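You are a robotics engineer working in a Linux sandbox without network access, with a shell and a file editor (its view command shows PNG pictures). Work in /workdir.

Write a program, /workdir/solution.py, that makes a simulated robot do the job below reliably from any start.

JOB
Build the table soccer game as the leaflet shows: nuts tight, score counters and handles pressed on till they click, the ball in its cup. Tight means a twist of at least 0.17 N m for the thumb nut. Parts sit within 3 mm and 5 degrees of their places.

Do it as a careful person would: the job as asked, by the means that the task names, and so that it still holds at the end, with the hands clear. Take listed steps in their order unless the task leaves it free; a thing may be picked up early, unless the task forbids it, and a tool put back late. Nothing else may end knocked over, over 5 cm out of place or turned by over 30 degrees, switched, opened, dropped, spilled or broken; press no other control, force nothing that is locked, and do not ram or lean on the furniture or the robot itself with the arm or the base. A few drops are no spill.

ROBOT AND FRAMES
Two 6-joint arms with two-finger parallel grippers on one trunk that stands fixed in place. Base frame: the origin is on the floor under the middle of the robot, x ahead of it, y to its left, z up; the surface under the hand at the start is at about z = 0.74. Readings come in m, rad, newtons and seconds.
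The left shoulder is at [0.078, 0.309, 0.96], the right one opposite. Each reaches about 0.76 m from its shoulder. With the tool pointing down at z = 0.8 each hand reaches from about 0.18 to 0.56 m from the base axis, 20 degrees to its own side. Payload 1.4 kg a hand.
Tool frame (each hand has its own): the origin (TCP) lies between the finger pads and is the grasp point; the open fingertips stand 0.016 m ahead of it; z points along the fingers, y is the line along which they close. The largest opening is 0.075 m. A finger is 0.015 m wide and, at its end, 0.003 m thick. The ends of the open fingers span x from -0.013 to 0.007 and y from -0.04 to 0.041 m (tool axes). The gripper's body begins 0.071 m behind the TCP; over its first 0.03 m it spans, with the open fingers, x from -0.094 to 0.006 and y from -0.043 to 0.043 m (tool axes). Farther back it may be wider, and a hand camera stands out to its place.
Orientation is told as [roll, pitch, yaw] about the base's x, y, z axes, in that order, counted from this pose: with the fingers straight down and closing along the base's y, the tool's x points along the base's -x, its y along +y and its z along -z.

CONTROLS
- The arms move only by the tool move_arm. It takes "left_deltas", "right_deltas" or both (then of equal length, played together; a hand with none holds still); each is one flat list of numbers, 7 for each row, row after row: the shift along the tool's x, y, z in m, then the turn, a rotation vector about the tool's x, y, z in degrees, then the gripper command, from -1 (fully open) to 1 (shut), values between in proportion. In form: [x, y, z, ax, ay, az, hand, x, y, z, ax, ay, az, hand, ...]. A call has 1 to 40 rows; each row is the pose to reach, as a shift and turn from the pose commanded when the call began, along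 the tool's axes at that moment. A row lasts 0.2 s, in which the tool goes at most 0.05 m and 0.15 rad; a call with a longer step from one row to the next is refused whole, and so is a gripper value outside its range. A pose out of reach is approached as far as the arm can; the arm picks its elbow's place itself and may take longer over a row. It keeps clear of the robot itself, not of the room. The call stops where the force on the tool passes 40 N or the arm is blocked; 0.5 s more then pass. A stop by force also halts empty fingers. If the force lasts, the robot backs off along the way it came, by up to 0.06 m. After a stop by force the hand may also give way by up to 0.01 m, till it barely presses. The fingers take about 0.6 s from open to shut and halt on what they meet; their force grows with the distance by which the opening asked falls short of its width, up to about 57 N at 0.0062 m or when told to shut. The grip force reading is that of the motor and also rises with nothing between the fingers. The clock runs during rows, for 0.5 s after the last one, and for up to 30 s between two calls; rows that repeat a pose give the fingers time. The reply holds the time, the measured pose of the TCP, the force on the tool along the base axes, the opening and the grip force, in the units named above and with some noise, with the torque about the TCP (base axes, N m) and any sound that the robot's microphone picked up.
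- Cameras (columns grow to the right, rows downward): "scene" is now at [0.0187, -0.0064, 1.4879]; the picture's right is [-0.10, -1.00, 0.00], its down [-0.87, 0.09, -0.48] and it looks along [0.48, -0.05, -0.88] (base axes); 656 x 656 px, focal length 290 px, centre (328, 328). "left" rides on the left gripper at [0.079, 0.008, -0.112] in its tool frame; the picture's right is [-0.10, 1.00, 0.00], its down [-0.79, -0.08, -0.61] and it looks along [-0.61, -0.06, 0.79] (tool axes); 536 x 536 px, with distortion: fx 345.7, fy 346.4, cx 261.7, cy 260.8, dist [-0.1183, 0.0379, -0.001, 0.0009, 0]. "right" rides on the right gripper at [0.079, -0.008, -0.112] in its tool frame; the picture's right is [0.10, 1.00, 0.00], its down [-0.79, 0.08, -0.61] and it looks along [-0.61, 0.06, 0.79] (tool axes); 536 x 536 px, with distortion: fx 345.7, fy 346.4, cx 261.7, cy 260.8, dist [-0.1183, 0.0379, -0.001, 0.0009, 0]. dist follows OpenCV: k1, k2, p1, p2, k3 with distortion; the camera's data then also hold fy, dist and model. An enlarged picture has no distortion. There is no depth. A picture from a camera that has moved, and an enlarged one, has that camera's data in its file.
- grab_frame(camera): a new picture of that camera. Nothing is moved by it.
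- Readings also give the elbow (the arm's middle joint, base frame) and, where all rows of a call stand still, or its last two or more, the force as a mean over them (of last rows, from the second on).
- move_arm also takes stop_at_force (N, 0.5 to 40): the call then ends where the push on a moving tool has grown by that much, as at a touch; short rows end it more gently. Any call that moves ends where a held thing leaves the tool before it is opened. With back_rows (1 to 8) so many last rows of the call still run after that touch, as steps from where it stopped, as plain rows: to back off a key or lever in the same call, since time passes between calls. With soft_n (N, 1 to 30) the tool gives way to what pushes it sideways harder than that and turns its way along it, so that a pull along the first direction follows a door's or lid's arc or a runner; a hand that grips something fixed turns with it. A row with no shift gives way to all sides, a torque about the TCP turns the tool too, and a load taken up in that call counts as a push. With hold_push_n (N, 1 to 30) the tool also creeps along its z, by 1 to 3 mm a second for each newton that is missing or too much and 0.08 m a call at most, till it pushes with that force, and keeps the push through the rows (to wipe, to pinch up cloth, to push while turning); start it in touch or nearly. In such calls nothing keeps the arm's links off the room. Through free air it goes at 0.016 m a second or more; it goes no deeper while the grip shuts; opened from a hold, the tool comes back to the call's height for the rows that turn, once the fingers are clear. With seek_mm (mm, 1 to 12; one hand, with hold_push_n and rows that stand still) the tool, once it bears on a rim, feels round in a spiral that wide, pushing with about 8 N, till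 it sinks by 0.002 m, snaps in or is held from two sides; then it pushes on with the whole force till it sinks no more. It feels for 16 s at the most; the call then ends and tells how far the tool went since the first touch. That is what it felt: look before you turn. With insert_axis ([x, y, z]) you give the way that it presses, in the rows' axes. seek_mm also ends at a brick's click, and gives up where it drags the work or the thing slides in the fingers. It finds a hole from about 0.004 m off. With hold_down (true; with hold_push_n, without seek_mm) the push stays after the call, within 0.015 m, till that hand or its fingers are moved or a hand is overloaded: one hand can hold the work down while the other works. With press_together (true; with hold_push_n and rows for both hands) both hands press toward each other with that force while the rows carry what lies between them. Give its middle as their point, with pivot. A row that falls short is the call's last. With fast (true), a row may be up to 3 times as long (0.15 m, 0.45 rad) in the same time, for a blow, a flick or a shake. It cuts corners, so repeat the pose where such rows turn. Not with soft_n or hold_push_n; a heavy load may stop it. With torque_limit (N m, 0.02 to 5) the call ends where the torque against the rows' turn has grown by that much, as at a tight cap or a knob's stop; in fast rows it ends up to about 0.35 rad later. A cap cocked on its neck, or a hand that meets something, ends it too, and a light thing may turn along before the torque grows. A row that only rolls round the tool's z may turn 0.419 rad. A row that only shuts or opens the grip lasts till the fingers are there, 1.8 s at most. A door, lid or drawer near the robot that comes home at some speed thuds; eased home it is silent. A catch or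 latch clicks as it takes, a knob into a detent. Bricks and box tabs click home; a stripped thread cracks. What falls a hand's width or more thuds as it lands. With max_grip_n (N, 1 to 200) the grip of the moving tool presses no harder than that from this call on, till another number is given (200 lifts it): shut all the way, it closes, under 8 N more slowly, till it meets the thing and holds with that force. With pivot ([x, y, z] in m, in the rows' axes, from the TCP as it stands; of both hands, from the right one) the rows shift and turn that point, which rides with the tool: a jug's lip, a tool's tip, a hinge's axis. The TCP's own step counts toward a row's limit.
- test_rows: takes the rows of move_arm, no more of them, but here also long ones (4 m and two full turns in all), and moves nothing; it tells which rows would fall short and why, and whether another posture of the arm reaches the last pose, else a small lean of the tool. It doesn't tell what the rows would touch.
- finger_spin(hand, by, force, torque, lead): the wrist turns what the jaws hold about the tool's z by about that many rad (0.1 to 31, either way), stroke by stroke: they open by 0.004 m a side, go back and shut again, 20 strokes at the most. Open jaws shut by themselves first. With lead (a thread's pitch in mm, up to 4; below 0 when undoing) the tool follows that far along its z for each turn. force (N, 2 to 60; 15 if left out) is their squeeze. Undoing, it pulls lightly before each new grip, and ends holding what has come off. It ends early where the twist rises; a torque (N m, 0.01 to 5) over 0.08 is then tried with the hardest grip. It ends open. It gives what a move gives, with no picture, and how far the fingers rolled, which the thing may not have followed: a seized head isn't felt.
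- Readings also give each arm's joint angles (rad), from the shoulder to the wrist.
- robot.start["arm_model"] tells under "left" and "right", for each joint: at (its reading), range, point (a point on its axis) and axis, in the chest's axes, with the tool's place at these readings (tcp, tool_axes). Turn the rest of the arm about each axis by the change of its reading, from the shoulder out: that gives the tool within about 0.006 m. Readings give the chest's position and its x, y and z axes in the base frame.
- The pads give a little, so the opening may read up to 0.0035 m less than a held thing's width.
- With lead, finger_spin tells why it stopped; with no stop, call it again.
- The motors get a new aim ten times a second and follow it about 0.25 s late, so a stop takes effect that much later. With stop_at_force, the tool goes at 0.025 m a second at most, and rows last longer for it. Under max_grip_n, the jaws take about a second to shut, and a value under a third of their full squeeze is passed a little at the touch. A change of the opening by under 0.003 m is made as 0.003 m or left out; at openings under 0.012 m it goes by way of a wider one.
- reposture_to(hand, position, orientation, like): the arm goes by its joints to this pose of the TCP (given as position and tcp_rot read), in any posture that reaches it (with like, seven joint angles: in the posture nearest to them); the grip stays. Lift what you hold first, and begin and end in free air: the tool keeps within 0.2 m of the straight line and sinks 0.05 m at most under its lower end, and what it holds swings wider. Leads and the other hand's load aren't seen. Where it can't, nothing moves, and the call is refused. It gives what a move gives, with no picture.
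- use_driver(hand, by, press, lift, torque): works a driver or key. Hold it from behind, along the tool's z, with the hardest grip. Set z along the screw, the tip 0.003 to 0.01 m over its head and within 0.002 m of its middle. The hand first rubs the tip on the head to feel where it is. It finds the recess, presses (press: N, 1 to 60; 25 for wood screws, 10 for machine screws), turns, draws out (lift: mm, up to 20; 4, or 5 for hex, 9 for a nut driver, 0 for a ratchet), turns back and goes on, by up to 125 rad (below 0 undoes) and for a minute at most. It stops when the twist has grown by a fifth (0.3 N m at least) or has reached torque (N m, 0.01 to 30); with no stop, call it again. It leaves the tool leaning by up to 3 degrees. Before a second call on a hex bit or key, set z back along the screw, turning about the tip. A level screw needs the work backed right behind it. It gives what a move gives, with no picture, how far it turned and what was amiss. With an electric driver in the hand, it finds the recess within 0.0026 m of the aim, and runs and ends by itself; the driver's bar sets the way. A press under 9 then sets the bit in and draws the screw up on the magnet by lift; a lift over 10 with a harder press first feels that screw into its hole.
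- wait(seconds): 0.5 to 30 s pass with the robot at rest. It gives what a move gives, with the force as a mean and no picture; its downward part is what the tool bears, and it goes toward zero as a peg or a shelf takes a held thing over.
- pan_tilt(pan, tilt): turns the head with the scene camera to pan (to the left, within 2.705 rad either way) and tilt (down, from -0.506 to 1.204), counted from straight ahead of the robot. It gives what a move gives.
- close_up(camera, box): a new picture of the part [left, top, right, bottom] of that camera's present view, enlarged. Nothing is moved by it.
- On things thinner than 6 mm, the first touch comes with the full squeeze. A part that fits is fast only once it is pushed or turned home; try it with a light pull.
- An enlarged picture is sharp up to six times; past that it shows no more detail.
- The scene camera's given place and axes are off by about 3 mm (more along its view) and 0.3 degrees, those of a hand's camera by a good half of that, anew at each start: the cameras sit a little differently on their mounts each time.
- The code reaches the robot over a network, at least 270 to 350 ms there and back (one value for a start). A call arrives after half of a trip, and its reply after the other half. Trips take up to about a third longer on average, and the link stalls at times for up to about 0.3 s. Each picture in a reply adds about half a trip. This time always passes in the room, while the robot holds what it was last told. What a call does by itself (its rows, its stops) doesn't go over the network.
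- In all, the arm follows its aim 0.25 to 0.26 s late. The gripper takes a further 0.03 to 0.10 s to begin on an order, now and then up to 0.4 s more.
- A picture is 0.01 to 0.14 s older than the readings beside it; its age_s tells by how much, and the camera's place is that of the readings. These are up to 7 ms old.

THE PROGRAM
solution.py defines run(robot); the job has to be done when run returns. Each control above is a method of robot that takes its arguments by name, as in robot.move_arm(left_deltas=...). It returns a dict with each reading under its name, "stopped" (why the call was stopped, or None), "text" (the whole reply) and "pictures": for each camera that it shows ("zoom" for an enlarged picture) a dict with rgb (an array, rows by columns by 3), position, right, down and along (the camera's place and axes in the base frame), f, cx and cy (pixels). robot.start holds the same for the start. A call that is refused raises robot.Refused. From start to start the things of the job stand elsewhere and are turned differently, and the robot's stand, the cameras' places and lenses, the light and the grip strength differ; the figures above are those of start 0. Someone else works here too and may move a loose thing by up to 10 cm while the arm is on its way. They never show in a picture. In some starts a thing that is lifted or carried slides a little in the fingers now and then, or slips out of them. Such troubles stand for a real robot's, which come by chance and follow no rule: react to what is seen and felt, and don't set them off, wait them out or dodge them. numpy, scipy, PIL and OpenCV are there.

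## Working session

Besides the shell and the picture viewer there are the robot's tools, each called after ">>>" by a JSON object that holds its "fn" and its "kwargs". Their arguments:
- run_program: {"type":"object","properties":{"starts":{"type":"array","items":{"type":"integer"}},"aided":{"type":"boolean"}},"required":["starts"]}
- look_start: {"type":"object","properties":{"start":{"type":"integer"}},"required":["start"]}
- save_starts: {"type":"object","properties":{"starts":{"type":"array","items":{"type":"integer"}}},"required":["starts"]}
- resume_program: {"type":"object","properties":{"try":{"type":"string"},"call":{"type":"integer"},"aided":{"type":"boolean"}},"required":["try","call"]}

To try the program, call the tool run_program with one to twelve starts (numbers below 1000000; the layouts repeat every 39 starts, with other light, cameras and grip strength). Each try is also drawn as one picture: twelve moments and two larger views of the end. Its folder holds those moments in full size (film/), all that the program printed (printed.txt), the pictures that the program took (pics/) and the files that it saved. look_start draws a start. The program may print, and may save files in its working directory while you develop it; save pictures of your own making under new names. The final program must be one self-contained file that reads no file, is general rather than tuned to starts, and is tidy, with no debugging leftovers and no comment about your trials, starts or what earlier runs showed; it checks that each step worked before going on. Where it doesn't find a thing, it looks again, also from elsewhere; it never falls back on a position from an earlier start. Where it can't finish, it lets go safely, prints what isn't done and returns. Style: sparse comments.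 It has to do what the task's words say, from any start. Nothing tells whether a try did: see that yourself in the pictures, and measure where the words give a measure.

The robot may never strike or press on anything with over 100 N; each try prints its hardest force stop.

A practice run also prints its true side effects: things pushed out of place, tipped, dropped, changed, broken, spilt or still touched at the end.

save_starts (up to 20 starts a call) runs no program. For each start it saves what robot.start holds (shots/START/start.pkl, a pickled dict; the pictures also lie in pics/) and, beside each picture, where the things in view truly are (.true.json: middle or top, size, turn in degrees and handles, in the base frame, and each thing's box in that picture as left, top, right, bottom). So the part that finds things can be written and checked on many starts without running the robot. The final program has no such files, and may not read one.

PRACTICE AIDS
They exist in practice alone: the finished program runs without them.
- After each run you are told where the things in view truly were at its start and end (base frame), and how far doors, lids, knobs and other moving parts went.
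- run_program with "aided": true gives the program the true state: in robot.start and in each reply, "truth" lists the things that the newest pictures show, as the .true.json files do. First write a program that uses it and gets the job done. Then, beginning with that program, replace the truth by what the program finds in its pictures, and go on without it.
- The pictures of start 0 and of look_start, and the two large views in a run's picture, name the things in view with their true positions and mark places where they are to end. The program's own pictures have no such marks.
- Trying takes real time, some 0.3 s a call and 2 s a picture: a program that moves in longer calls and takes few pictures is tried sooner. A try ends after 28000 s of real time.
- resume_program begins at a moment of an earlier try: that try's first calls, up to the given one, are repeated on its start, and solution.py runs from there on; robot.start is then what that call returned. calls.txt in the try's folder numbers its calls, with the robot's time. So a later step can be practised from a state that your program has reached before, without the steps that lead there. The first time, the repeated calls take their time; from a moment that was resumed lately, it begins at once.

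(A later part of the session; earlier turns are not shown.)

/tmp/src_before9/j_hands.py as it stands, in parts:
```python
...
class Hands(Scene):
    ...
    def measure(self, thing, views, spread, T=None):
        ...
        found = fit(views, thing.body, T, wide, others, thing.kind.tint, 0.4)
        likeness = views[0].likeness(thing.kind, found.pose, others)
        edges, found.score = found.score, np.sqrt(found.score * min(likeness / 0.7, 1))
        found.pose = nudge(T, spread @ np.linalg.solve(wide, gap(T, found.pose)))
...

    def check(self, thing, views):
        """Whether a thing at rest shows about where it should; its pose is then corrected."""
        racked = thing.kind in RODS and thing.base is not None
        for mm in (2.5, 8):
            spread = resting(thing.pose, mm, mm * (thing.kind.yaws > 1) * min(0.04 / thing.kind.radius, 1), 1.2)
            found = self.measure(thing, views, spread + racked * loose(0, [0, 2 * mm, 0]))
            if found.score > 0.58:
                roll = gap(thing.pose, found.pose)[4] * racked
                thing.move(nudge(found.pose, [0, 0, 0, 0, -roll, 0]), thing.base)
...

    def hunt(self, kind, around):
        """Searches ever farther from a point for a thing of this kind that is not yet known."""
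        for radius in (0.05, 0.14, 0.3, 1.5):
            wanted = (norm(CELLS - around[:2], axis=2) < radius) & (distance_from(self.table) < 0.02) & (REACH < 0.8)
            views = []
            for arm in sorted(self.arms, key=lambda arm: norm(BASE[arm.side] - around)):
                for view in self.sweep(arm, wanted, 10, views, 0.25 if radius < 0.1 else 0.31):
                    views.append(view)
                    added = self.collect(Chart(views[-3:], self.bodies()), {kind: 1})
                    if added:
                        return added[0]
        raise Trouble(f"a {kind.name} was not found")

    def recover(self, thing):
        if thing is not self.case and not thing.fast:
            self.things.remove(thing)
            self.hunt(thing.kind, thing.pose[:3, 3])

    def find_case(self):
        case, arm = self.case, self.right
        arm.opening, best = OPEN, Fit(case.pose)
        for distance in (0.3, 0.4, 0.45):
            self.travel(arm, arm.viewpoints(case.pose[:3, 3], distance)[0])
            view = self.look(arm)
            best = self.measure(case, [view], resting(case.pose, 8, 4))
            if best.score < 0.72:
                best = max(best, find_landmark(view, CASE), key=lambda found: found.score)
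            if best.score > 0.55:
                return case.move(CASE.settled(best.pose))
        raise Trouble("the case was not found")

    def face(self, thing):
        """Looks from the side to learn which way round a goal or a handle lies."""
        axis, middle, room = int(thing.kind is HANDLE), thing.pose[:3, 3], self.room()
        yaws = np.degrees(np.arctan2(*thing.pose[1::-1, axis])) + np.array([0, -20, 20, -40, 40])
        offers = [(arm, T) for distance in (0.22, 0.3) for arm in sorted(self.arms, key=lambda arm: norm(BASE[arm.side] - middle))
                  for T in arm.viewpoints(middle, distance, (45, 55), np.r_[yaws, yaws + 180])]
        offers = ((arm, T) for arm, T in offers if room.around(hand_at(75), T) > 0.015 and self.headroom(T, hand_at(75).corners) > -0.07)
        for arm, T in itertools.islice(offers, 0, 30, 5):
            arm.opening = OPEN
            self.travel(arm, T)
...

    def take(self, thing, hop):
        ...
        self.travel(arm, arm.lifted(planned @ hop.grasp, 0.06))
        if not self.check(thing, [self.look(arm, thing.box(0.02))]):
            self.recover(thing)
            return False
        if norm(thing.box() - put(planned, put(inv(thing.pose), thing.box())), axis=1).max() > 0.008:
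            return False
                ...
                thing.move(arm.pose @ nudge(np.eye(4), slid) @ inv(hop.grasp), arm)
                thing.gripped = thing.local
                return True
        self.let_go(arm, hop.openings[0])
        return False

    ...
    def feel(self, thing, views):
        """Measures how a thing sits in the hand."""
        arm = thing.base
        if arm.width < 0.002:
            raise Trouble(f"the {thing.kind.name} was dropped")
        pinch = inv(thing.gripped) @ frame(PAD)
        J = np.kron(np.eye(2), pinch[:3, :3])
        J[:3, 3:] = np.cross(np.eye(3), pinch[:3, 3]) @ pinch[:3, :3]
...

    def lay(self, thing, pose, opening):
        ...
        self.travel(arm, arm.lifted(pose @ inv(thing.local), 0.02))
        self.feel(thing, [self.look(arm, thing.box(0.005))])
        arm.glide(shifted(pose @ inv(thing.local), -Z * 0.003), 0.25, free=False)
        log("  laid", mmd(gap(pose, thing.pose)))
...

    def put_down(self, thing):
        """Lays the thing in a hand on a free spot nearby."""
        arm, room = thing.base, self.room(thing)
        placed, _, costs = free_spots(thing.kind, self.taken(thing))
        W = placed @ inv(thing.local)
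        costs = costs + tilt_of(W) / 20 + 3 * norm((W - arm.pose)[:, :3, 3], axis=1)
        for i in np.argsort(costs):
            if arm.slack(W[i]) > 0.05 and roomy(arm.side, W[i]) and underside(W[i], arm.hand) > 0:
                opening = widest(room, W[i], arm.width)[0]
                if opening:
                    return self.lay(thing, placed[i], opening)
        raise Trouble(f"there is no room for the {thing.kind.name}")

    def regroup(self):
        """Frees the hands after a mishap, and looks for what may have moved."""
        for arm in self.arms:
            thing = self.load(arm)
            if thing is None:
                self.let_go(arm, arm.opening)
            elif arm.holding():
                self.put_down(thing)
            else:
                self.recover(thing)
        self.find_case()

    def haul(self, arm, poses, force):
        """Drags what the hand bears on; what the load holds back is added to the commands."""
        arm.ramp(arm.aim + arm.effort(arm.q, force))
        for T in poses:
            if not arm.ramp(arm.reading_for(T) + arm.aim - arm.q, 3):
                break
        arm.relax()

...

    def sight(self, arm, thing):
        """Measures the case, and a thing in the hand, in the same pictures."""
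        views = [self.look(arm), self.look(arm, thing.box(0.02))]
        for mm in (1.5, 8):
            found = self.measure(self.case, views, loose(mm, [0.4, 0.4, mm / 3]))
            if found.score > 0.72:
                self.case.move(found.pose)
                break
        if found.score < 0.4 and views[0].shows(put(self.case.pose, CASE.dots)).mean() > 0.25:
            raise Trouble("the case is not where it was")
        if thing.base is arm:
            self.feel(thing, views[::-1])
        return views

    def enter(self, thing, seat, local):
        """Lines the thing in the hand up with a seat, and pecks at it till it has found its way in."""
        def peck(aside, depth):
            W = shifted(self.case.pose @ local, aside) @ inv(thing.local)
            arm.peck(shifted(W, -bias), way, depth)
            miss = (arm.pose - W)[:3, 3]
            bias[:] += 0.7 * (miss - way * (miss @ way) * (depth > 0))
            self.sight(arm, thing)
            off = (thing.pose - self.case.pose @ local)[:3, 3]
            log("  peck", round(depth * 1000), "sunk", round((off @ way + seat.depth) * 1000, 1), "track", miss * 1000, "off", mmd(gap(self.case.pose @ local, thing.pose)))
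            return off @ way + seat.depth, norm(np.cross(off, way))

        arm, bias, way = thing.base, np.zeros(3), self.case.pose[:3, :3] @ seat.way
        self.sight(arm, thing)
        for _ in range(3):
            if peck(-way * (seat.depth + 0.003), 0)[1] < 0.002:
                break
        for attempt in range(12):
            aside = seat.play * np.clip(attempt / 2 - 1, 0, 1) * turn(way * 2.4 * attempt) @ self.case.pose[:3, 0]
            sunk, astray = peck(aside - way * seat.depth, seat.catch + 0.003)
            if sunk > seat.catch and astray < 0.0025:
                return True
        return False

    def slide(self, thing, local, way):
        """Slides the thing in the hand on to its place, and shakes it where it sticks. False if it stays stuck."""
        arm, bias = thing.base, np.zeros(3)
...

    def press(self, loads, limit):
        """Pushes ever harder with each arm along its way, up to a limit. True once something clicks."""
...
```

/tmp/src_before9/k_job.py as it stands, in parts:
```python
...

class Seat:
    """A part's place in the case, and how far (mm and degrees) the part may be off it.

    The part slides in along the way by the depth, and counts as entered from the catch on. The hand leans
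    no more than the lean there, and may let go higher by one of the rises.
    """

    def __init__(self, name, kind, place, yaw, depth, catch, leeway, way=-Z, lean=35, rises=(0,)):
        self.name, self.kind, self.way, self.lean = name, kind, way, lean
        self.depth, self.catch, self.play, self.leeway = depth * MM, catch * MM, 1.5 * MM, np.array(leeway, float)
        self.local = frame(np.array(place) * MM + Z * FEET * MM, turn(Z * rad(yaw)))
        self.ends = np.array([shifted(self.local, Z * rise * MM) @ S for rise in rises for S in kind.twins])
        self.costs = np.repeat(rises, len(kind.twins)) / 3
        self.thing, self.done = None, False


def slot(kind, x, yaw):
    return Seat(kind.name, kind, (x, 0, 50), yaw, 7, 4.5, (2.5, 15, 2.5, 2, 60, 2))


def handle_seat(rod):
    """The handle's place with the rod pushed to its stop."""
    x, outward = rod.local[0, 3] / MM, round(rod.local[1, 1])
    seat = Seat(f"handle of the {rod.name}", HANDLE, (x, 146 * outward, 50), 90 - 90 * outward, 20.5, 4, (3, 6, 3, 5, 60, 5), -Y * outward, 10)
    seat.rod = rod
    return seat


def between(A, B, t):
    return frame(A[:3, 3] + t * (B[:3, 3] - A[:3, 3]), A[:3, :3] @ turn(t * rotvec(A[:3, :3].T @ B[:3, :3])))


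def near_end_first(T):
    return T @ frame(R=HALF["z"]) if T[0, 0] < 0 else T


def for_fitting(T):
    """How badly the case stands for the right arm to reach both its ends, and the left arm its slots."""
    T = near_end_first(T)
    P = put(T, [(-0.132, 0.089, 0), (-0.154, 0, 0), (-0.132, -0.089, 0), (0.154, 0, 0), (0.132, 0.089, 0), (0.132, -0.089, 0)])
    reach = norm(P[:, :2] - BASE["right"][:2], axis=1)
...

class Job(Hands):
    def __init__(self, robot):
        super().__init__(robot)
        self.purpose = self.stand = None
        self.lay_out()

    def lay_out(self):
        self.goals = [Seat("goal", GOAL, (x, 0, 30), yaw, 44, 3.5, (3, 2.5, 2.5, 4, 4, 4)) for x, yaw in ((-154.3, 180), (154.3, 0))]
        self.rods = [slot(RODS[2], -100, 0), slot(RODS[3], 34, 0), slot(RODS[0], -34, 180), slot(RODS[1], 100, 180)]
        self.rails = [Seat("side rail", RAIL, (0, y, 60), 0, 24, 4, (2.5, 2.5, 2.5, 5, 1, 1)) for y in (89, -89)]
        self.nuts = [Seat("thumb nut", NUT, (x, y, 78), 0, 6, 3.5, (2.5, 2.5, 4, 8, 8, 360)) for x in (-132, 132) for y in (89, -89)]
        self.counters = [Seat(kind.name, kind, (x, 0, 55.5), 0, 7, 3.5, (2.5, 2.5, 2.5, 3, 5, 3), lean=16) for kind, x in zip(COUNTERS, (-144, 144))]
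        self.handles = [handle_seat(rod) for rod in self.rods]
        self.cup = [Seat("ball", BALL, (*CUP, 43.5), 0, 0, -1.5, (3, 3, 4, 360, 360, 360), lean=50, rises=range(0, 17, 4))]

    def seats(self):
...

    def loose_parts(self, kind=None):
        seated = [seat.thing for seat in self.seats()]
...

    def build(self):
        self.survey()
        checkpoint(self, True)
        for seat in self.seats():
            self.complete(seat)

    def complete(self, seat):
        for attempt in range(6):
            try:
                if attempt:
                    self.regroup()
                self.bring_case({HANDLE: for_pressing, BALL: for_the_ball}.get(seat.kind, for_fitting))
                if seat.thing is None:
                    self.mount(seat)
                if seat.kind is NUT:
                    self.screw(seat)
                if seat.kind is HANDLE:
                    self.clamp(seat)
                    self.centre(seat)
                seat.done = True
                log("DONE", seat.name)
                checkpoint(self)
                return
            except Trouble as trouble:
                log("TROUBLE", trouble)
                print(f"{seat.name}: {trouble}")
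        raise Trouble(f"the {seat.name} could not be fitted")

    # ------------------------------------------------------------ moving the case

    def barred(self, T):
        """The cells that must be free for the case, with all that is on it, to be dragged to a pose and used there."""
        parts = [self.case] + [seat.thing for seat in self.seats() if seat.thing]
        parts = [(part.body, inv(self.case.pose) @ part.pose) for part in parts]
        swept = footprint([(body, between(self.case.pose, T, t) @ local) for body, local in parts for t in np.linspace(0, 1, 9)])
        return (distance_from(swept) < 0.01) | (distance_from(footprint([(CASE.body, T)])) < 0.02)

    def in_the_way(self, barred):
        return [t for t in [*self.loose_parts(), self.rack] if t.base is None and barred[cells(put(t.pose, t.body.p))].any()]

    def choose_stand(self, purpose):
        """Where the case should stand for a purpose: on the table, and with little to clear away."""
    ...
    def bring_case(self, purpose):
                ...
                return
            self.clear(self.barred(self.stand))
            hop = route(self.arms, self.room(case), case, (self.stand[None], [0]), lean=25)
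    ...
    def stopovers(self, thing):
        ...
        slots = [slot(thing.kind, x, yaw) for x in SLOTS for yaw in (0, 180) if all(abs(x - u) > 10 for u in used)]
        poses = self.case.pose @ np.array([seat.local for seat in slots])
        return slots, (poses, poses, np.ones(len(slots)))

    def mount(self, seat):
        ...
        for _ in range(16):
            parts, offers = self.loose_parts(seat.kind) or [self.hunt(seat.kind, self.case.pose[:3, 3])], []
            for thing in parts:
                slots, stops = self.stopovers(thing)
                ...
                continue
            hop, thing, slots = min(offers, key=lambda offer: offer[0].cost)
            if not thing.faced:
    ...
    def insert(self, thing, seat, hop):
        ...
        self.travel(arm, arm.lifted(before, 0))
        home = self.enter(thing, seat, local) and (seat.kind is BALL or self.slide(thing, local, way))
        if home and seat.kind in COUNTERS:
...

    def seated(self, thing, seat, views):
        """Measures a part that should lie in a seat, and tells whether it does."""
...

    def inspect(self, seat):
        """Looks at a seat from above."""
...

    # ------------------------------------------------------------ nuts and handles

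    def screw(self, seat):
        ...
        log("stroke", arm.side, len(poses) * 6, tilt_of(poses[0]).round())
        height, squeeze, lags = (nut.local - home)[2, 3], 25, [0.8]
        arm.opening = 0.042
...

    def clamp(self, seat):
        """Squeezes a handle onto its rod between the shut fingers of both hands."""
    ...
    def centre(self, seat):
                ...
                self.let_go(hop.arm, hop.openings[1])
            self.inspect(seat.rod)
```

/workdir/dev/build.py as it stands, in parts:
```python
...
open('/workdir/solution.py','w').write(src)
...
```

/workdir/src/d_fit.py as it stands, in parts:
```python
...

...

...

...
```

```bash
cd /workdir; cat > /tmp/e2.py <<'EOF'
import sys; sys.path.insert(0,'/workdir/dev')
from sub import *
sub('j_hands.py',
'''        likeness = views[0].likeness(thing.kind, found.pose, others)
''','''        likeness, found.shown = views[0].likeness(thing.kind, found.pose, others)
''',
'''        racked = thing.kind in RODS and thing.base is not None
''','''        racked = thing.kind in RODS and thing.base is not None and thing.pose[2, 2] > 0.7
''',
'''            if found.score > 0.58:
''','''            if found.score > max(0.58 - 0.08 * thing.doubts, 0.42):
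''')
between('j_hands.py','    def hunt(self','    def face(self','''    def hunt(self, kind, around):
        """Searches ever farther from a point for a thing of this kind that is not yet known."""
        for radius in (0.05, 0.14, 0.3, 1.5):
            wanted = (norm(CELLS - around[:2], axis=2) < radius) & (distance_from(self.table) < 0.02) & (REACH < 0.8)
            bases = [(base, floors) for base, floors in ((self.case, (0.015, 0.025, 0.06, 0.07)), (self.rack, (0.01, 0.05)))
                     if (wanted & footprint([(base.body, base.pose)])).any()]
            views = []
            for arm in self.nearest(around):
                for view in self.sweep(arm, wanted, 10, views, 0.25 if radius < 0.1 else 0.31):
                    views.append(view)
                    for base, floors in [(None, (0.0,)), *bases]:
                        for thing in self.collect(Chart(views[-3:], self.bodies(), base), {kind: 1}, floors=floors):
                            if base is None or self.locate(thing):
                                return thing
                            self.things.remove(thing)
        raise Trouble(f"a {kind.name} was not found")

    def locate(self, thing):
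        """Measures from two sides a thing that may lie at any height and slant. False if it does not show."""
        views = self.overlook(thing.pose[:3, 3], 0.24, 2)
        found = self.measure(thing, views, resting(thing.pose, 6, 4 * (thing.kind.yaws > 1), 8, 8))
        if found.score > 0.5:
            thing.move(found.pose, thing.base)
        return found.score > 0.5

    def recover(self, thing):
        """Forgets a thing that is not where it was thought to be, and finds it again."""
        if thing is not self.case and not thing.fast:
            self.things.remove(thing)
            self.hunt(thing.kind, thing.pose[:3, 3]).doubts = thing.doubts + 1

    def find_case(self):
        case = self.case
        for distance in (0.3, 0.4, 0.45):
            views = self.overlook(case.pose[:3, 3], distance)
            best = self.measure(case, views, resting(case.pose, 8, 4))
            if best.score < 0.72:
                best = max(best, find_landmark(views[0], CASE), key=lambda found: found.score)
            if best.score > 0.55:
                return case.move(CASE.settled(best.pose))
        raise Trouble("the case was not found")

''')
sub('j_hands.py',
'''for arm in sorted(self.arms, key=lambda arm: norm(BASE[arm.side] - middle))
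                  for T in arm.viewpoints(middle, distance, (45, 55)''','''for arm in self.nearest(middle)
                  for T in arm.viewpoints(middle, distance, (45, 55)''',
'''        if not self.check(thing, [self.look(arm, thing.box(0.02))]):
            self.recover(thing)
''','''        if not self.check(thing, [self.look(arm, thing.box(0.02))]):
            self.misses.append(planned @ hop.grasp)
            self.recover(thing)
''',
'''                thing.gripped = thing.local
                return True
''','''                thing.gripped, thing.doubts = thing.local, 0
                return True
        thing.doubts += 1
        self.misses.append(W)
''',
'''        arm = thing.base
        if arm.width < 0.002:
            raise Trouble(f"the {thing.kind.name} was dropped")
        pinch =''','''        arm = thing.base
        pinch =''',
'''        self.feel(thing, [self.look(arm, thing.box(0.005))])
''','''        if arm.width < 0.002:
            raise Trouble(f"the {thing.kind.name} was dropped")
        self.feel(thing, [self.look(arm, thing.box(0.005))])
''')
between('j_hands.py','    def put_down(self','    def haul(self','''    def put_down(self, thing):
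        """Lays the thing in a hand on a free spot nearby, as low as the fingers allow."""
        arm, room = thing.base, self.room(thing)
        placed, _, costs = free_spots(thing.kind, self.taken(thing))
        rises = np.maximum(-underside(placed @ inv(thing.local), arm.hand), 0)
        placed[:, 2, 3] += rises
        W = placed @ inv(thing.local)
        costs = costs + tilt_of(W) / 20 + 3 * norm((W - arm.pose)[:, :3, 3], axis=1) + 300 * rises
        for i in np.argsort(costs):
            if arm.slack(W[i]) > 0.05 and roomy(arm.side, W[i]):
                opening = widest(room, W[i], arm.width)[0]
                if opening:
                    return self.lay(thing, placed[i], opening)
        raise Trouble(f"there is no room for the {thing.kind.name}")

    def regroup(self):
        """Frees the hands after a mishap, and looks for what may have moved."""
        for arm in self.arms:
            if self.load(arm) is None and self.headroom(arm.pose, arm.hand.corners) < -0.01:
                self.let_go(arm, arm.opening)
        for arm in self.arms:
            thing = self.load(arm)
            if thing and arm.holding():
                self.put_down(thing)
            elif thing:
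                self.recover(thing)
        for thing in self.things:
            thing.doubts = min(thing.doubts, 3)
        self.find_case()

''')
between('j_hands.py','    def sight(self','    def press(self','''    def sight(self, arm, thing):
        """Measures the case, and a thing in the hand, in the same pictures."""
        views = [self.look(arm), self.look(arm, thing.box(0.02))]
        for mm in (1.5, 8):
            found = self.measure(self.case, views, loose(mm, [0.4, 0.4, mm / 3]))
            if found.score > 0.72:
                self.case.move(found.pose)
                break
        if found.score < 0.4 and found.shown > 0.25:
            raise Trouble("the case is not where it was")
        if thing.base is arm and arm.width > 0.002:
            self.feel(thing, views[::-1])
        return views

    def enter(self, thing, seat, local):
        """Lines the thing in the hand up with a seat, and pecks at it till it has found its way in."""
        def peck(aside, depth):
            W = shifted(self.case.pose @ local, aside) @ inv(thing.local)
            arm.peck(shifted(W, -bias), way, depth)
            miss = (arm.pose - W)[:3, 3]
            bias[:] += 0.3 * (miss - way * (miss @ way)) if depth else 0.7 * miss
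            self.sight(arm, thing)
            off = (thing.pose - self.case.pose @ local)[:3, 3]
            log("  peck", round(depth * 1000), "sunk", round((off @ way + seat.depth) * 1000, 1), "track", miss * 1000, "off", mmd(gap(self.case.pose @ local, thing.pose)))
            return off @ way + seat.depth, norm((off - way * (off @ way)) @ (self.case.pose @ seat.local)[:3, :3] / seat.leeway[:3] / MM)

        arm, bias, way = thing.base, np.zeros(3), self.case.pose[:3, :3] @ seat.way
        self.sight(arm, thing)
        for _ in range(3):
            if arm.width < 0.002 or peck(-way * (seat.depth + 0.003), 0)[1] < 0.8:
                break
        for attempt in range(14):
            if arm.width < 0.002:
                return False
            aside = MM * np.sqrt(max(attempt - 2, 0)) * 0.9 * turn(way * 2.4 * attempt) @ self.case.pose[:3, 0]
            sunk, astray = peck(aside - way * seat.depth, seat.catch + 0.004)
            if sunk > seat.catch and astray < (2 if seat.depth else 0.8):
                return True
        return False

    def slide(self, thing, seat, local):
        """Slides the thing in the hand on to its place, and shakes it where it sticks. False if it stays stuck."""
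        arm, bias, way = thing.base, np.zeros(3), self.case.pose[:3, :3] @ seat.way
        for attempt in range(6):
            miss = (thing.pose - self.case.pose @ local)[:3, 3]
            log("  slide", round(-miss @ way * 1000, 1), mmd(gap(self.case.pose @ local, thing.pose)))
            home = -miss @ way < seat.spare + 0.0003 * (attempt - 1)
            if home or attempt == 5 or arm.width < 0.002:
                return home
            bias += 0.7 * (miss - way * (miss @ way)) * (attempt > 0)
            W = self.case.pose @ local @ inv(thing.local)
            aims = arm.leading(arm.line(arm.pose, shifted(W, -bias), 0.12))
            push = arm.effort(arm.q, way * (attempt + 1) * (0.7 - 0.6 * way[2]))
            shake = [RUN_UP * 0.3 * attempt * np.array([1, 0, 0, 0, 1, 1]) * s for s in (1, 1, -1, -1, 1, 1, -1, -1, 0) if attempt > 1]
            arm.send(aims + [aims[-1] + push + s for s in shake + [0, 0]])
            if (W - arm.pose)[:3, 3] @ way > seat.spare:
                self.sight(arm, thing)

''')
sub('d_fit.py','''        self.pose, self.score, self.count = pose, score, count
''','''        self.pose, self.score, self.count, self.shown = pose, score, count, 0.0
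''')
between('d_fit.py','''
    def doubt(self, point=''','''

def loose(''','')

between('k_job.py','class Seat:','def between(A','''class Seat:
    """A part's place in the case, and how far (mm and degrees) the part may be off it.

    The part slides in along the way by the depth; it has entered from the catch on, and may be let go the spare
    short of its place or at one of the offsets. The hand leans no more than the lean there.
    """

    def __init__(self, name, kind, place, yaw, travel, leeway, way=-Z, lean=35, offsets=()):
        self.name, self.kind, self.way, self.lean = name, kind, way, lean
        (self.depth, self.catch, self.spare), self.leeway = np.array(travel) * MM, np.array(leeway, float)
        self.local = frame(np.array(place) * MM + Z * FEET * MM, turn(Z * rad(yaw)))
        offsets = [np.eye(4), *offsets]
        self.ends = np.array([self.local @ D @ S for D in offsets for S in kind.twins])
        self.costs = np.repeat([norm(D[:3, 3]) / 0.003 + norm(rotvec(D[:3, :3])) for D in offsets], len(kind.twins))
        self.thing, self.done, self.shunned = None, False, []

    def strain(self, T):
        """How badly the case stands for this seat at each of these poses."""
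        P, (x, y), yaw = T[:, :3] @ self.local[:, 3], T[:, :2, 3].T, np.arctan2(T[:, 1, 0], T[:, 0, 0])
        skew, ahead = wrap(2 * yaw) / 2, T[:, 0, 0] > 0
        if self.kind is HANDLE:
            cost = ((x - 0.375) / 0.02) ** 2 + ((y + 0.05) / 0.05) ** 2 + (skew / rad(4) + 0.5) ** 2
        elif self.kind is BALL:
            cost = ((x - np.where(ahead, 0.46, 0.35)) / 0.02) ** 2 + ((y + np.where(ahead, 0.03, 0.24)) / 0.04) ** 2 + (skew / rad(10) - 1.2) ** 2
        elif self.kind in RODS:
            bearing = np.arctan2(*(P - BASE["right"]).T[1::-1])
            cost = stretch(T[:, :3, 3], "left", 0.6) + stretch(P, "right", 0.53) + ((skew - bearing) / rad(22)) ** 4
        else:
            cost = np.minimum(*(stretch(P, side, 0.53 if self.kind is RAIL else 0.5) for side in BASE))
        return cost + sum(4 * np.exp(-np.sum((T - S)[:, :2, 3] ** 2, 1) / 0.02 ** 2 - (wrap(yaw - yaw_of(S)) / 0.15) ** 2) for S in self.shunned)


def stretch(P, side, far):
    """How awkward it is for an arm to work at these points."""
    r = norm(P[:, :2] - BASE[side][:2], axis=1)
    return np.exp((r - far) / 0.008) + np.exp((0.19 - r) / 0.01) + np.exp((0.246 - P[:, 0]) / 0.005)


def slot(kind, x, yaw):
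    """A rod's place; one picked up lying on its side goes in with its men's feet toward the middle."""
    rolled = frame(R=turn(Y * np.pi / 2 * np.sign(x) * np.cos(rad(yaw))))
    return Seat(kind.name, kind, (x, 0, 50), yaw, (7, 4.5, 2.6), (2.5, 15, 2.5, 2, 60, 2), lean=28, offsets=[rolled])


def handle_seat(rod):
    """The handle's place with the rod pushed to its stop."""
    x, outward = rod.local[0, 3] / MM, round(rod.local[1, 1])
    seat = Seat(f"handle of the {rod.name}", HANDLE, (x, 146 * outward, 50), 90 - 90 * outward, (20.5, 4, 2), (3, 6, 3, 5, 60, 5), -Y * outward, 10)
    seat.rod = rod
    return seat


''')
between('k_job.py','def near_end_first','    def loose_parts','''class Job(Hands):
    def __init__(self, robot):
        super().__init__(robot)
        goals = [Seat("goal", GOAL, (x, 0, 30), yaw, (44, 3.5, 1.5), (3, 2.5, 2.5, 4, 4, 4)) for x, yaw in ((-154.3, 180), (154.3, 0))]
        reds, blues = [slot(RODS[2], -100, 0), slot(RODS[3], 34, 0)], [slot(RODS[0], -34, 180), slot(RODS[1], 100, 180)]
        rails = [Seat("side rail", RAIL, (0, y, 60), 0, (24, 4, 1.5), (2.5, 2.5, 2.5, 5, 1, 1)) for y in (89, -89)]
        nuts = [Seat("thumb nut", NUT, (x, y, 78), 0, (6, 2.8, 2.6), (2.5, 2.5, 4, 8, 8, 360)) for x in (-132, 132) for y in (89, -89)]
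        counters = [Seat(kind.name, kind, (x, 0, 55.5), 0, (7, 2.5, 3.5), (2.5, 2.5, 2.5, 3, 5, 3), lean=16) for kind, x in zip(COUNTERS, (-144, 144))]
        cup = Seat("ball", BALL, (*CUP, 43.5), 0, (0, -1.5, 3), (3, 3, 4, 360, 360, 360), lean=50, offsets=[frame(Z * h * MM) for h in (4, 8, 12, 16)])
        self.steps = [goals, reds, blues, rails, nuts, counters, [handle_seat(rod) for rod in reds + blues], [cup]]

    def seats(self):
        return [seat for step in self.steps for seat in step]

''')
between('k_job.py','    def build(self','    # ------------------------------------------------------------ moving the case','''    def build(self):
        self.survey()
        checkpoint(self, True)
        for step in self.steps:
            self.work_through(step)

    def work_through(self, step):
        """Fills a step's seats: of two slots the farther first, else the one that is handiest as the case stands."""
        def urgency(seat):
            if seat.kind in RODS:
                return -put(self.case.pose, seat.local[:3, 3])[0]
            return seat.strain(self.case.pose[None])[0]

        while not all(seat.done for seat in step):
            self.complete(min((seat for seat in step if not seat.done), key=urgency))

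    def complete(self, seat):
        for attempt in range(7):
            try:
                if attempt:
                    self.regroup()
                if attempt in (2, 4):
                    seat.shunned.append(self.case.pose)
                self.bring_case(seat)
                if seat.thing is None:
                    self.mount(seat)
                if seat.kind is NUT:
                    self.screw(seat)
                if seat.kind is HANDLE:
                    self.clamp(seat)
                    self.centre(seat)
                seat.done = True
                log("DONE", seat.name)
                checkpoint(self)
                return
            except Trouble as trouble:
                log("TROUBLE", trouble)
                print(f"{seat.name}: {trouble}")
        raise Trouble(f"the {seat.name} could not be fitted")

''')
between('k_job.py','    def choose_stand(self','            self.clear(self.barred','''    def choose_stand(self, seat):
        """Where the case should stand for a seat, and if it can for later ones: on the table, with little to clear away."""
        start, inland = self.case.pose, distance_from(self.table)
        T = np.array([flat(0, 0, yaw + np.pi * (start[0, 0] < 0)) for yaw in rad(range(-60, 61, 3))])
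        T = np.tile(T, (GROUND[84:184:2, 152:320:4, 0].size, 1, 1, 1))
        T[..., :3, 3] = GROUND[84:184:2, 152:320:4].reshape(-1, 1, 3)
        T = T.reshape(-1, 4, 4)
        costs = seat.strain(T) + sum(np.minimum(other.strain(T), 0.7) for other in self.seats() if not other.done and other is not seat)
        feet = np.c_[box(-130, 130, -75, 75, 0, 0)[0] * MM, np.ones(4)]
        costs += (np.max([inland[cells(T @ foot)] for foot in feet], 0) / 0.01) ** 2 + 0.5 * (inland[cells(T @ seat.local[:, 3])] > 0)
        costs += 2 * norm((T - start)[:, :2, 3], axis=1) + 0.6 * norm((T - start)[:, :2, 0], axis=1)
        best = np.inf, start
        order = np.argsort(costs)
        for i in np.r_[order[:100], order[100:1000:5], order[1000:10000:30]]:
            if costs[i] < best[0]:
                clearing = sum({RING: 30, RACK: 100, RAIL: 1.5, BALL: 1.2}.get(t.kind, 0.7) for t in self.in_the_way(self.barred(T[i])))
                best = min(best, (costs[i] + clearing, T[i]), key=lambda offer: offer[0])
        log("stand", seat.name, round(best[0], 1), best[1][:2, 3] * 1000, round(np.degrees(yaw_of(best[1]))), seat.strain(np.array([start, best[1]])))
        return best[1]

    def bring_case(self, seat):
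        case = self.case
        if seat.strain(case.pose[None])[0] < 1.5:
            return
        stand = self.choose_stand(seat)
        for _ in range(5):
            off, (now, then) = gap(stand, case.pose), seat.strain(np.array([case.pose, stand]))
            if now < then + 1 or norm(off[:2]) + 0.15 * abs(off[5]) < 0.005:
                return
''')
s=open('/workdir/src/k_job.py').read()
s=s.replace('self.stand','stand').replace(''', purpose(case.pose), purpose(stand))''',')')
open('/workdir/src/k_job.py','w').write(s)
sub('k_job.py',
'''        poses = self.case.pose @ np.array([seat.local for seat in slots])
        return slots, (poses, poses, np.ones(len(slots)))
''','''        slots, placed, costs = zip(*((seat, *end) for seat in slots for end in zip(seat.ends, seat.costs + 1)))
        return slots, (self.case.pose @ np.array(placed), self.case.pose @ np.array([seat.local for seat in slots]), np.array(costs))
''',
'''            parts, offers = self.loose_parts(seat.kind) or [self.hunt(seat.kind, self.case.pose[:3, 3])], []
''','''            parts = [thing for thing in self.loose_parts(seat.kind) if thing.doubts < 5]
            parts, offers = parts or [self.hunt(seat.kind, self.case.pose[:3, 3])], []
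''',
'''key=lambda offer: offer[0].cost)''','''key=lambda offer: offer[0].cost + offer[1].doubts)''')
between('k_job.py','        home = self.enter(','    def seated(self','''        home = self.enter(thing, seat, local) and self.slide(thing, seat, local)
        if home and seat.kind in COUNTERS:
            home = thing.fast = self.press({arm: way}, min(arm.strength(arm.pose, way), 36))
        if not home and arm.holding():
            self.misses.append(hop.pose @ hop.grasp)
            arm.glide(arm.lifted(before, 0), 0.3)
            raise Trouble("it did not go in")
        thing.move(thing.pose, self.case)
        self.let_go(arm, hop.openings[1])
        if self.seated(thing, seat, self.sight(arm, thing)) or thing.fast or self.inspect(thing, seat):
            return thing.fast or seat.kind not in COUNTERS
        if not self.locate(thing):
            self.recover(thing)
        return False

''')
between('k_job.py','    def inspect(self','    # ------------------------------------------------------------ nuts and handles','''    def inspect(self, thing, seat):
        """Looks at a seat from above."""
        arm = self.overlook(put(self.case.pose, seat.local[:3, 3]), 0.27)[0].arm
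        return self.seated(thing, seat, self.sight(arm, thing))

''')
sub('k_job.py','self.inspect(seat.rod)','self.inspect(rod, seat.rod)')
between('k_job.py','        height, squeeze, lags =','    def clamp(self','''        height, squeeze, lags, first = (nut.local - home)[2, 3], 36, [0.8], 0
        arm.opening = 0.042
        self.travel(arm, arm.lifted(frame(nut.pose[:3, 3]) @ poses[0], 0.025))
        for count in range(45):
            W = frame(put(self.case.pose, home[:3, 3] + Z * np.clip(height, 0, 0.006))) @ poses
            path = np.array([arm.reading_for(T) for T in W])
            at = norm(path - arm.q, axis=1).argmin()
            if count:
                arm.follow(arm.paced([arm.q, *path[np.linspace(at, first, abs(at - first) + 1).round().astype(int)]], 2.4), fast=True)
            else:
                arm.glide(W[0], 0.25)
            miss = gap(W[first], arm.pose)
            arm.shut(max_grip_n=squeeze)
            width, lag = arm.width, None
            if 0.02 < width < 0.028:
                aims = arm.bear(arm.paced(list(path[first:]), 1.6), -2 * Z)
                if arm.send(aims + aims[-1:] * 2, fast=True):
                    lag = np.degrees(arm.q - arm.aim)[5]
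            arm.relax()
            arm.grip(0.042)
            slipped = not arm.exact
            if slipped:
                arm.anchor()
            found = self.measure(nut, self.sight(arm, nut)[::-1], loose([1, 1, 2], [1, 1, 0]), self.case.pose @ shifted(home, Z * height))
            nut.move(found.pose, self.case)
            height = (nut.local - home)[2, 3]
            twist = 0 if lag is None else rad(lag - min(np.median(lags), 1.2)) * STIFFNESS[5]
            log("  stroke", count, "miss", miss[:3] * 1000, "width %.1f lag %.2f twist %.2f squeeze %d height %.1f score %.2f" % (width * 1000, lag or -9, twist, squeeze, height * 1000, found.score))
            if found.score < 0.4 and lag is None:
                seat.thing = None
                raise Trouble("it came off")
            if twist > 0.26 and height < 0.0025:
                return
            if twist > 0.12 or slipped:
                squeeze, first = min(squeeze + 7, 57), max(len(poses) - 13, 0)
            elif lag is not None:
                lags.append(lag)
                first = 0
        raise Trouble("it does not get tight")

''')
s=open('/workdir/src/k_job.py').read()
s=s.rstrip()+'''

    def finish(self):
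        """Sets down what the hands hold, and takes them out of the way."""
        for arm in sorted(self.arms, key=lambda arm: self.load(arm) is None):
            try:
                if self.load(arm) and arm.holding():
                    self.put_down(self.load(arm))
            except Trouble:
                arm.glide(shifted(arm.pose, Z * (TABLE - self.load(arm).box()[:, 2].min())), 0.3, stop_at_force=8)
            if self.load(arm):
                self.things.remove(self.load(arm))
            try:
                self.let_go(arm, arm.opening or OPEN)
                self.park(arm)
            except Trouble as trouble:
                print(f"The {arm.side} arm could not be parked: {trouble}")


def run(robot):
    job = Job(robot)
    try:
        job.build()
    except Trouble as trouble:
        print(f"Stopped, as {trouble}.")
    job.finish()
    missing = [seat.name for seat in job.seats() if not seat.done]
    print("Not done: " + ", ".join(missing) if missing else "The game is built.")
'''
open('/workdir/src/k_job.py','w').write(s)
EOF
python3 /tmp/e2.py; sed -i "s/, 'for_fitting', 'for_pressing', 'for_the_ball'//" dev/ck.py; python3 dev/build.py rec ck x3; python3 -m pyflakes solution.py 2>&1 | head; sed -n '/def bring_case/,/def clear/p' src/k_job.py
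```

```text
2411 lines
python3.13: No module named pyflakes
    def bring_case(self, seat):
        case = self.case
        if seat.strain(case.pose[None])[0] < 1.5:
            return
        stand = self.choose_stand(seat)
        for _ in range(5):
            off, (now, then) = gap(stand, case.pose), seat.strain(np.array([case.pose, stand]))
            if now < then + 1 or norm(off[:2]) + 0.15 * abs(off[5]) < 0.005:
                return
            self.clear(self.barred(stand))
            hop = route(self.arms, self.room(case), case, (stand[None], [0]), lean=25)
            if hop is None:
                raise Trouble("the case cannot be gripped")
            if self.take(case, hop):
                start, off = case.pose, gap(case.pose, stand)
                steps = int(norm(off[:2]) / 0.015 + abs(off[5]) / 0.06) + 1
                poses = [shifted(between(start, stand, min(t / steps, 1)), Z * MM) @ inv(case.local) for t in range(1, steps + 3)]
                self.haul(hop.arm, poses, 3 * unit((poses[0] - hop.arm.pose)[:3, 3]))
                case.move(CASE.settled(case.pose))
                self.let_go(hop.arm, hop.openings[1])
            self.find_case()
            log("case off", mmd(gap(stand, case.pose)))

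    def clear(self, barred):
```

```bash
cd /workdir; ls shots | tr '\n' ' '; ls shots/3 shots/3/pics; python3 - <<'EOF'
import json,glob,collections
for s in range(27):
    seen={}
    for f in glob.glob(f'/workdir/shots/{s}/pics/*.true.json'):
        d=json.load(open(f)); d=d if isinstance(d,list) else d.get('things',d)
        for t in d: seen[(t['name'],tuple(round(x,3) for x in t.get('middle',t.get('top'))))]=t
    c=collections.Counter(k[0] for k in seen)
    print(s,len(seen),dict(c) if s in (0,5) else '')
    if s==0: print(list(seen.values())[:3])
EOF
ls runs | grep -c .; ls runs/*/state*.pkl | awk -F/ '{print $2}' | uniq | tr '\n' ' '
```

```text
0 1 10 11 12 13 14 15 16 17 18 19 2 20 21 22 23 24 25 26 3 4 5 6 7 8 9 shots/3:
pics
start.pkl

shots/3/pics:
000_left.json
000_left.png
000_left.true.json
000_right.json
000_right.png
000_right.true.json
000_scene.json
000_scene.png
000_scene.true.json
60
017_start1 017_start8 020_start8 021_start8 024_start8 028_start8 029_start8 030_start8 031_start8 032_start8 034_start8 035_start8 036_start8 038_start8 039_start0 039_start1 039_start15 039_start8 040_start0 040_start1 040_start15 040_start8 Traceback (most recent call last):
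  File "<stdin>", line 6, in <module>
TypeError: 'NoneType' object is not iterable
```

```bash
cd /workdir; head -c 1200 shots/3/pics/000_scene.true.json; echo; head -c 600 shots/3/pics/000_left.true.json
```

```text
{"time_s": 0.0, "things": [{"name": "soccer game case", "centre": [0.517, -0.105, 0.781], "size": [0.19, 0.351, 0.082], "yaw": -91.0, "tilt": 0, "foot_top_z": [0.74, 0.821], "box": [353, 271, 426, 376]}, {"name": "red defense rod", "centre": [0.488, 0.501, 0.776], "size": [0.054, 0.011, 0.272], "yaw": -95.0, "tilt": 90, "foot_top_z": [0.749, 0.803], "box": [181, 277, 209, 335]}, {"name": "blue attack rod", "centre": [0.492, 0.411, 0.776], "size": [0.054, 0.011, 0.272], "yaw": -101.0, "tilt": 90, "foot_top_z": [0.749, 0.803], "box": [211, 268, 240, 339]}, {"name": "red attack rod", "centre": [0.486, 0.546, 0.776], "size": [0.054, 0.011, 0.272], "yaw": -101.0, "tilt": 90, "foot_top_z": [0.749, 0.803], "box": [166, 284, 198, 334]}, {"name": "blue defense rod", "centre": [0.49, 0.456, 0.776], "size": [0.054, 0.011, 0.272], "yaw": -95.0, "tilt": 90, "foot_top_z": [0.749, 0.803], "box": [196, 268, 227, 337]}, {"name": "goal", "centre": [0.56, -0.438, 0.76], "size": [0.072, 0.03, 0.04], "yaw": -9.0, "tilt": 0, "foot_top_z": [0.74, 0.78], "box": [491, 311, 508, 337]}, {"name": "side rail", "centre": [0.537, 0.335, 0.746], "size": [0.018, 0.3, 0.012], "yaw": 86.0, "tilt": 0, "foot_top_z": [
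{"time_s": 0.0, "things": [{"name": "soccer game case", "centre": [0.517, -0.105, 0.781], "size": [0.19, 0.351, 0.082], "yaw": -91.0, "tilt": 0, "foot_top_z": [0.74, 0.821], "box": [-13, 163, 202, 373]}, {"name": "red defense rod", "centre": [0.488, 0.501, 0.776], "size": [0.054, 0.011, 0.272], "yaw": -95.0, "tilt": 90, "foot_top_z": [0.749, 0.803], "box": [538, 317, 546, 330]}, {"name": "blue attack rod", "centre": [0.492, 0.411, 0.776], "size": [0.054, 0.011, 0.272], "yaw": -101.0, "tilt": 90, "foot_top_z": [0.749, 0.803], "box": [476, 151, 546, 325]}, {"name": "red attack rod", "centre": [0
```

```bash
cd /workdir; cat > /tmp/lay.py <<'EOF'
import json,glob,collections,pickle
out={}
for s in range(27):
    seen={}
    for f in glob.glob(f'/workdir/shots/{s}/pics/*.true.json'):
        for t in json.load(open(f))['things']: seen[(t['name'],tuple(round(x,2) for x in t['centre']))]=t
    c=collections.Counter(k[0] for k in seen); out[s]=list(seen.values())
    print(s,len(seen),{k[:14]:v for k,v in c.items() if 'rod' not in k or 'handle' in k})
print([ (t['name'],t['centre'],t['size'],t['yaw']) for t in out[5]])
pickle.dump(out,open('/workdir/dev/layouts.pkl','wb'))
EOF
python3 /tmp/lay.py | cut -c1-1900
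```

```text
0 16 {'soccer game ca': 1, 'goal': 2, 'side rail': 2, 'rod handle': 4, 'thumb nut': 3}
1 16 {'soccer game ca': 1, 'goal': 2, 'side rail': 2, 'small ball': 1, 'rod handle': 3, 'thumb nut': 3}
2 16 {'soccer game ca': 1, 'goal': 2, 'side rail': 2, 'small ball': 1, 'rod handle': 3, 'thumb nut': 3}
3 16 {'soccer game ca': 1, 'goal': 2, 'side rail': 2, 'small ball': 1, 'rod handle': 3, 'thumb nut': 3}
4 16 {'soccer game ca': 1, 'goal': 2, 'side rail': 2, 'small ball': 1, 'rod handle': 3, 'thumb nut': 3}
5 16 {'soccer game ca': 1, 'goal': 2, 'side rail': 2, 'small ball': 1, 'rod handle': 3, 'thumb nut': 3}
6 16 {'soccer game ca': 1, 'goal': 2, 'side rail': 2, 'small ball': 1, 'rod handle': 3, 'thumb nut': 3}
7 16 {'soccer game ca': 1, 'goal': 2, 'side rail': 2, 'small ball': 1, 'rod handle': 3, 'thumb nut': 3}
8 16 {'soccer game ca': 1, 'goal': 2, 'side rail': 2, 'small ball': 1, 'rod handle': 3, 'thumb nut': 3}
9 16 {'soccer game ca': 1, 'goal': 2, 'side rail': 2, 'small ball': 1, 'rod handle': 3, 'thumb nut': 3}
10 16 {'soccer game ca': 1, 'goal': 2, 'side rail': 2, 'small ball': 1, 'rod handle': 3, 'thumb nut': 3}
11 16 {'soccer game ca': 1, 'goal': 2, 'side rail': 2, 'small ball': 1, 'rod handle': 3, 'thumb nut': 3}
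12 16 {'soccer game ca': 1, 'goal': 2, 'side rail': 2, 'small ball': 1, 'rod handle': 3, 'thumb nut': 3}
13 16 {'soccer game ca': 1, 'goal': 2, 'side rail': 2, 'small ball': 1, 'rod handle': 3, 'thumb nut': 3}
14 16 {'soccer game ca': 1, 'goal': 2, 'side rail': 2, 'small ball': 1, 'rod handle': 3, 'thumb nut': 3}
15 16 {'soccer game ca': 1, 'goal': 2, 'side rail': 2, 'small ball': 1, 'rod handle': 4, 'thumb nut': 2}
16 16 {'soccer game ca': 1, 'goal': 2, 'side rail': 2, 'small ball': 1, 'rod handle': 3, 'thumb nut': 3}
17 16 {'soccer game ca': 1, 'goal': 2, 'side rail': 2, 'small ball': 1, 'rod handle': 3, 'thumb nut': 3}
18 16 {'soccer game ca': 1, 'goal': 2, 'side rail': 2, 'small ball': 1, 'rod handle': 3, 'thumb nut': 3}
19 16 {'soccer game ca': 1, 'goal': 2, 'side rail': 2, 'rod handle': 4, 'thumb nut': 3}
20 16 {'soccer game ca': 1, 'goal': 2, 'side rail': 2, 'small ball': 1, 'rod handle': 3, 'thumb nut': 3}
21 16 {'soccer game ca': 1, 'goal': 2, 'side rail': 2, 'small ball': 1, 'rod handle': 4, 'thumb nut': 2}
22 16 {'soccer game ca': 1, 'goal': 2, 'side rail': 2, 'small ball': 1, 'rod handle': 3, 'thumb nut': 3}
23 16 {'soccer game ca': 1, 'goal': 2, 'side rail': 2, 'small ball': 1, 'rod handle': 3, 'thumb nut': 3}
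24 16 {'soccer game ca': 1, 'goal': 2, 'side rail': 2, 'rod handle': 4, 'thumb nut': 3}
25 16 {'soccer game ca': 1, 'goal': 2, 'side rail': 2, 'small ball': 1, 'rod handle': 3, 'thumb nut': 3}
26 16 {'soccer game ca': 1, 'goal': 2, 'side rail': 2, 'small ball': 1, 'rod handle': 3, 'thumb nut': 3}
[('soccer game case', [0.462, -0.141, 0.781], [0.19, 0.351, 0.082], -92.0), ('red defense rod', [0.402, 0.457, 0.776], [0.054, 0.011, 0.272], -82.0), ('blue attack rod', [0.39, 0.368, 0.776], [0.054, 0.011, 0.272], -92.0), ('red attack rod', [0.407, 0.502, 0.776], [0.054, 0.011, 0.272], -92.0), ('blue defense rod', [0.396, 0.412, 0.776], [0.054, 0.011, 0.272], -82.0), ('goal', [0.309, -0.321, 0.76], [0.072, 0.03, 0.04], -96.0), ('side rail', [0.628, 0.219, 0.746], [0.018, 0.3, 0.012], -93.0), ('goal', [0.366, -0.296, 0.76], [0.072, 0.03, 0.04], -92.0), ('side rail', [0.432, -0.43, 0.746], [0.018, 0.3, 0.012], 101.0), ('small ball', [0.505, -0.326, 0.751], [0.022, 0.022, 0.022], -94.0), ('rod handle', [0.258, 0.059, 0.75], [0.02, 0.02, 0.062], 160.0), ('thumb nut', [0.329, 0.24, 0.746], [0.025, 0.024, 0.012], -158.0), ('rod handle', [0.347, 0.062, 0.75], [0.02, 0.02, 0.062], 23.0), ('thumb nut', [0.662, 0.082, 0.746], [0.025, 0.024, 0.012], -108.0), ('rod handle', [0.417, 0.128, 0.75], [0.02, 0.02, 0.062], 174.0), ('thumb nut', [0.409, 0.204, 0.746], [0.025, 0.024, 0.012], 10.0)]
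```

```bash
cd /workdir; cat > dev/dry.py <<'EOF'
# dry.py layouts... : the planner alone, on true layouts filled up at random
from env import *
import env, re
LAY=pickle.load(open('/workdir/dev/layouts.pkl','rb')); OUT=[]
def log(*a): OUT.append(' '.join(str(x) for x in a))
env.log=log
def layout(s,seed=0):
    rng=np.random.default_rng(s+100*seed); start=pickle.load(open(f'/workdir/shots/{s}/start.pkl','rb'))
    S=Dry(Fake(start)); rods={}
    for arm in S.arms: arm.errors=USUAL+PRIOR*rng.normal(size=ERRORS)*.8
    for t in LAY[s]:
        n,(x,y,z),yaw=t['name'],t['centre'],rad(t['yaw']); long=yaw+np.pi/2*(t['size'][1]>t['size'][0])
        if 'case' in n: S.case=Thing(CASE,flat(x,y,wrap(2*long)/2+np.pi*(s in (15,26) or seed%2)))
        elif n.endswith(' rod'): rods[n]=np.array([x,y])
        else:
            k={'goal':GOAL,'side rail':RAIL,'small ball':BALL,'rod handle':HANDLE,'thumb nut':NUT}[n]
            S.things.append(Thing(k,flat(x,y,(long+np.pi/2*(k is GOAL) if k is not HANDLE else yaw)+np.pi*rng.integers(2))@k.rests[0]))
    P=np.array([rods[k.name] for k in RODS]); d=P[3]-P[0]; R=flat(*P.mean(0),np.arctan2(d[1],d[0])); R=R@frame(-Y*.014)
    S.rack=Thing(RACK,R); S.things+=[S.case,S.rack]+[Thing(k,R@frame(np.array([x,0,45])*MM),S.rack) for k,x in zip(RODS,RACKED)]
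    edge=min(rng.uniform(.15,.26),min(put(t.pose,t.body.corners)[:,0].min() for t in S.things)-.005)
    S.table=(CELLS[...,0]>edge)&(CELLS[...,1]>-.6); S.heights=np.float32((CELLS[...,0]>.74)|((CELLS[...,1]>R[1,3]+.16)&(CELLS[...,0]>.28)))*.15
    for k,n in LOOSE.items():
        while sum(t.kind is k for t in S.things)<n:
            T=flat(*(rng.uniform([.44,-.4],[.53,-.28]) if k is RING and rng.random()<.1 else rng.uniform([.26,-.45],[.68,.33])),rng.uniform(0,6.3))@k.rests[0]
            if distance_from(S.taken())[cells(put(T,k.body.p))].min()>.022 and REACH[cells(T[:3,3])]<.66: S.things.append(Thing(k,T))
    S.count=dict(carry=0,haul=0,tow=0); S.notes=[]
    return S
class Dry(Job):
    def survey(s): pass
    def face(s,t): t.faced=True
    def take(s,t,hop):
        hop.arm.q=hop.arm.reading_for(t.pose@hop.grasp); t.move(t.pose,hop.arm); s.count['carry']+=t is not s.case; return True
    def lay(s,t,pose,o): t.move(t.kind.settled(pose))
    def let_go(s,arm,o): pass
    def find_case(s): pass
    def regroup(s): pass
    def haul(s,arm,poses,f): arm.q=arm.reading_for(poses[-1]); s.count['haul']+=1; s.notes.append('HAUL(%d,%d,%d)'%(*s.case.pose[:2,3]*1000,np.degrees(yaw_of(s.case.pose))))
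    def fetch(s,t):
        fixed = footprint([(u.body, u.pose) for u in s.things if u.kind in (CASE, RACK, RING)]) | (distance_from(s.table) > 0.02)
        plan=tow(s.arms,s.room(t),t,fixed,s.taken(t))
        if plan: t.move(shifted(t.pose,plan[2])); s.count['tow']+=1; s.notes.append('tow:'+t.kind.name[:9])
        return plan is not None
    def insert(s,t,seat,hop):
        W=hop.pose@hop.grasp; B=shifted(W,-s.case.pose[:3,:3]@seat.way*(seat.depth+.012+.025*(seat.kind is HANDLE)))
        if hop.arm.slack(B)<0 or not roomy(hop.arm.side,B): s.notes.append('HIGH!%s%.2f'%(seat.name[:4],hop.arm.slack(B)))
        if seat.kind is BALL: s.notes.append('ball rise %d tilt %d open %d'%((hop.pose-s.case.pose@seat.local)[2,3]*1000+.5,tilt_of(W),hop.openings[1]*1000))
        if seat.kind in COUNTERS: s.notes.append('C%d/%d'%(hop.arm.strength(W,-Z),tilt_of(W)))
        t.move(s.case.pose@seat.local,s.case); return True
    def screw(s,seat):
        home=shifted(seat.local,-Z*.006); arm,p=stroke(s.arms,s.room(seat.thing),put(s.case.pose,home[:3,3]))
        if arm is None: raise Trouble('no stroke')
        s.notes.append('N%d'%(len(p)*6)); seat.thing.move(s.case.pose@home,s.case)
    def clamp(s,seat):
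        rod,x,outward=seat.rod.thing,seat.local[0,3],-seat.way[1]; rod.move(s.case.pose@shifted(seat.rod.local,seat.way*.012),s.case); f=[]
        for point,way in [((x,-0.098*outward,0.0645),-seat.way),(put(seat.thing.local,Y*0.031),seat.way)]:
            way=s.case.pose[:3,:3]@way; T,force=poke(s.left if way[1]<0 else s.right,s.room(),put(s.case.pose,point),way)
            if T is None: raise Trouble('no poke %s'%way.round())
            f.append(force)
        s.notes.append('H%d/%d'%tuple(f))
    def centre(s,seat):
        h,rod=seat.thing,seat.rod.thing; h.move(rod.pose@frame(Y*.1575),rod)
        if not route(s.arms,s.room(h),h,(shifted(h.pose,-rod.local[1,3]*s.case.pose[:3,1])[None],[0]),lean=25): s.notes.append('NOCENTRE')
        rod.move(s.case.pose@seat.rod.local,s.case)
env.checkpoint=lambda *a: None
if __name__=='__main__':
    for a in sys.argv[1:]:
        s,seed=(list(map(int,a.split(':')))+[0])[:2]; S=layout(s,seed); t0=time.time(); OUT.clear(); im=topview(S); said=[]
        env.print=lambda *a: said.append(a[0])
        try: S.build(); r='ok'
        except Trouble as e: r='FAILED '+str(e)
        print(a,r,'%.0fs'%(time.time()-t0),S.count,*S.notes,*sorted(set(said)),flush=True)
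        open(f'/tmp/dry{s}_{seed}.txt','w').write('\n'.join(OUT)); cv2.imwrite(f'/tmp/dry{s}_{seed}.png',np.vstack([im,topview(S)])[...,::-1])
EOF
cd dev; export OMP_NUM_THREADS=1; (timeout 500 python3 dry.py 0 > /tmp/d0.txt 2>&1 &  timeout 500 python3 dry.py 15 > /tmp/d1.txt 2>&1; wait); cat /tmp/d0.txt /tmp/d1.txt | tail -30
```

```text
0 FAILED the ball could not be fitted 37s {'carry': 30, 'haul': 4, 'tow': 0} HAUL(404,-249,17) HAUL(404,-160,14) N246 N234 HAUL(384,-229,59) N234 N240 C29/0 C40/0 HAUL(379,-50,-2) HIGH!hand-0.23 H40/40 H40/35 H40/40 H29/35 ball: the case cannot be gripped
15 FAILED the blue score counter could not be fitted 16s {'carry': 22, 'haul': 3, 'tow': 0} HAUL(404,0,-129) HAUL(414,-89,-143) N240 N234 N234 HAUL(379,-50,176) N228 blue score counter: the case cannot be gripped
```

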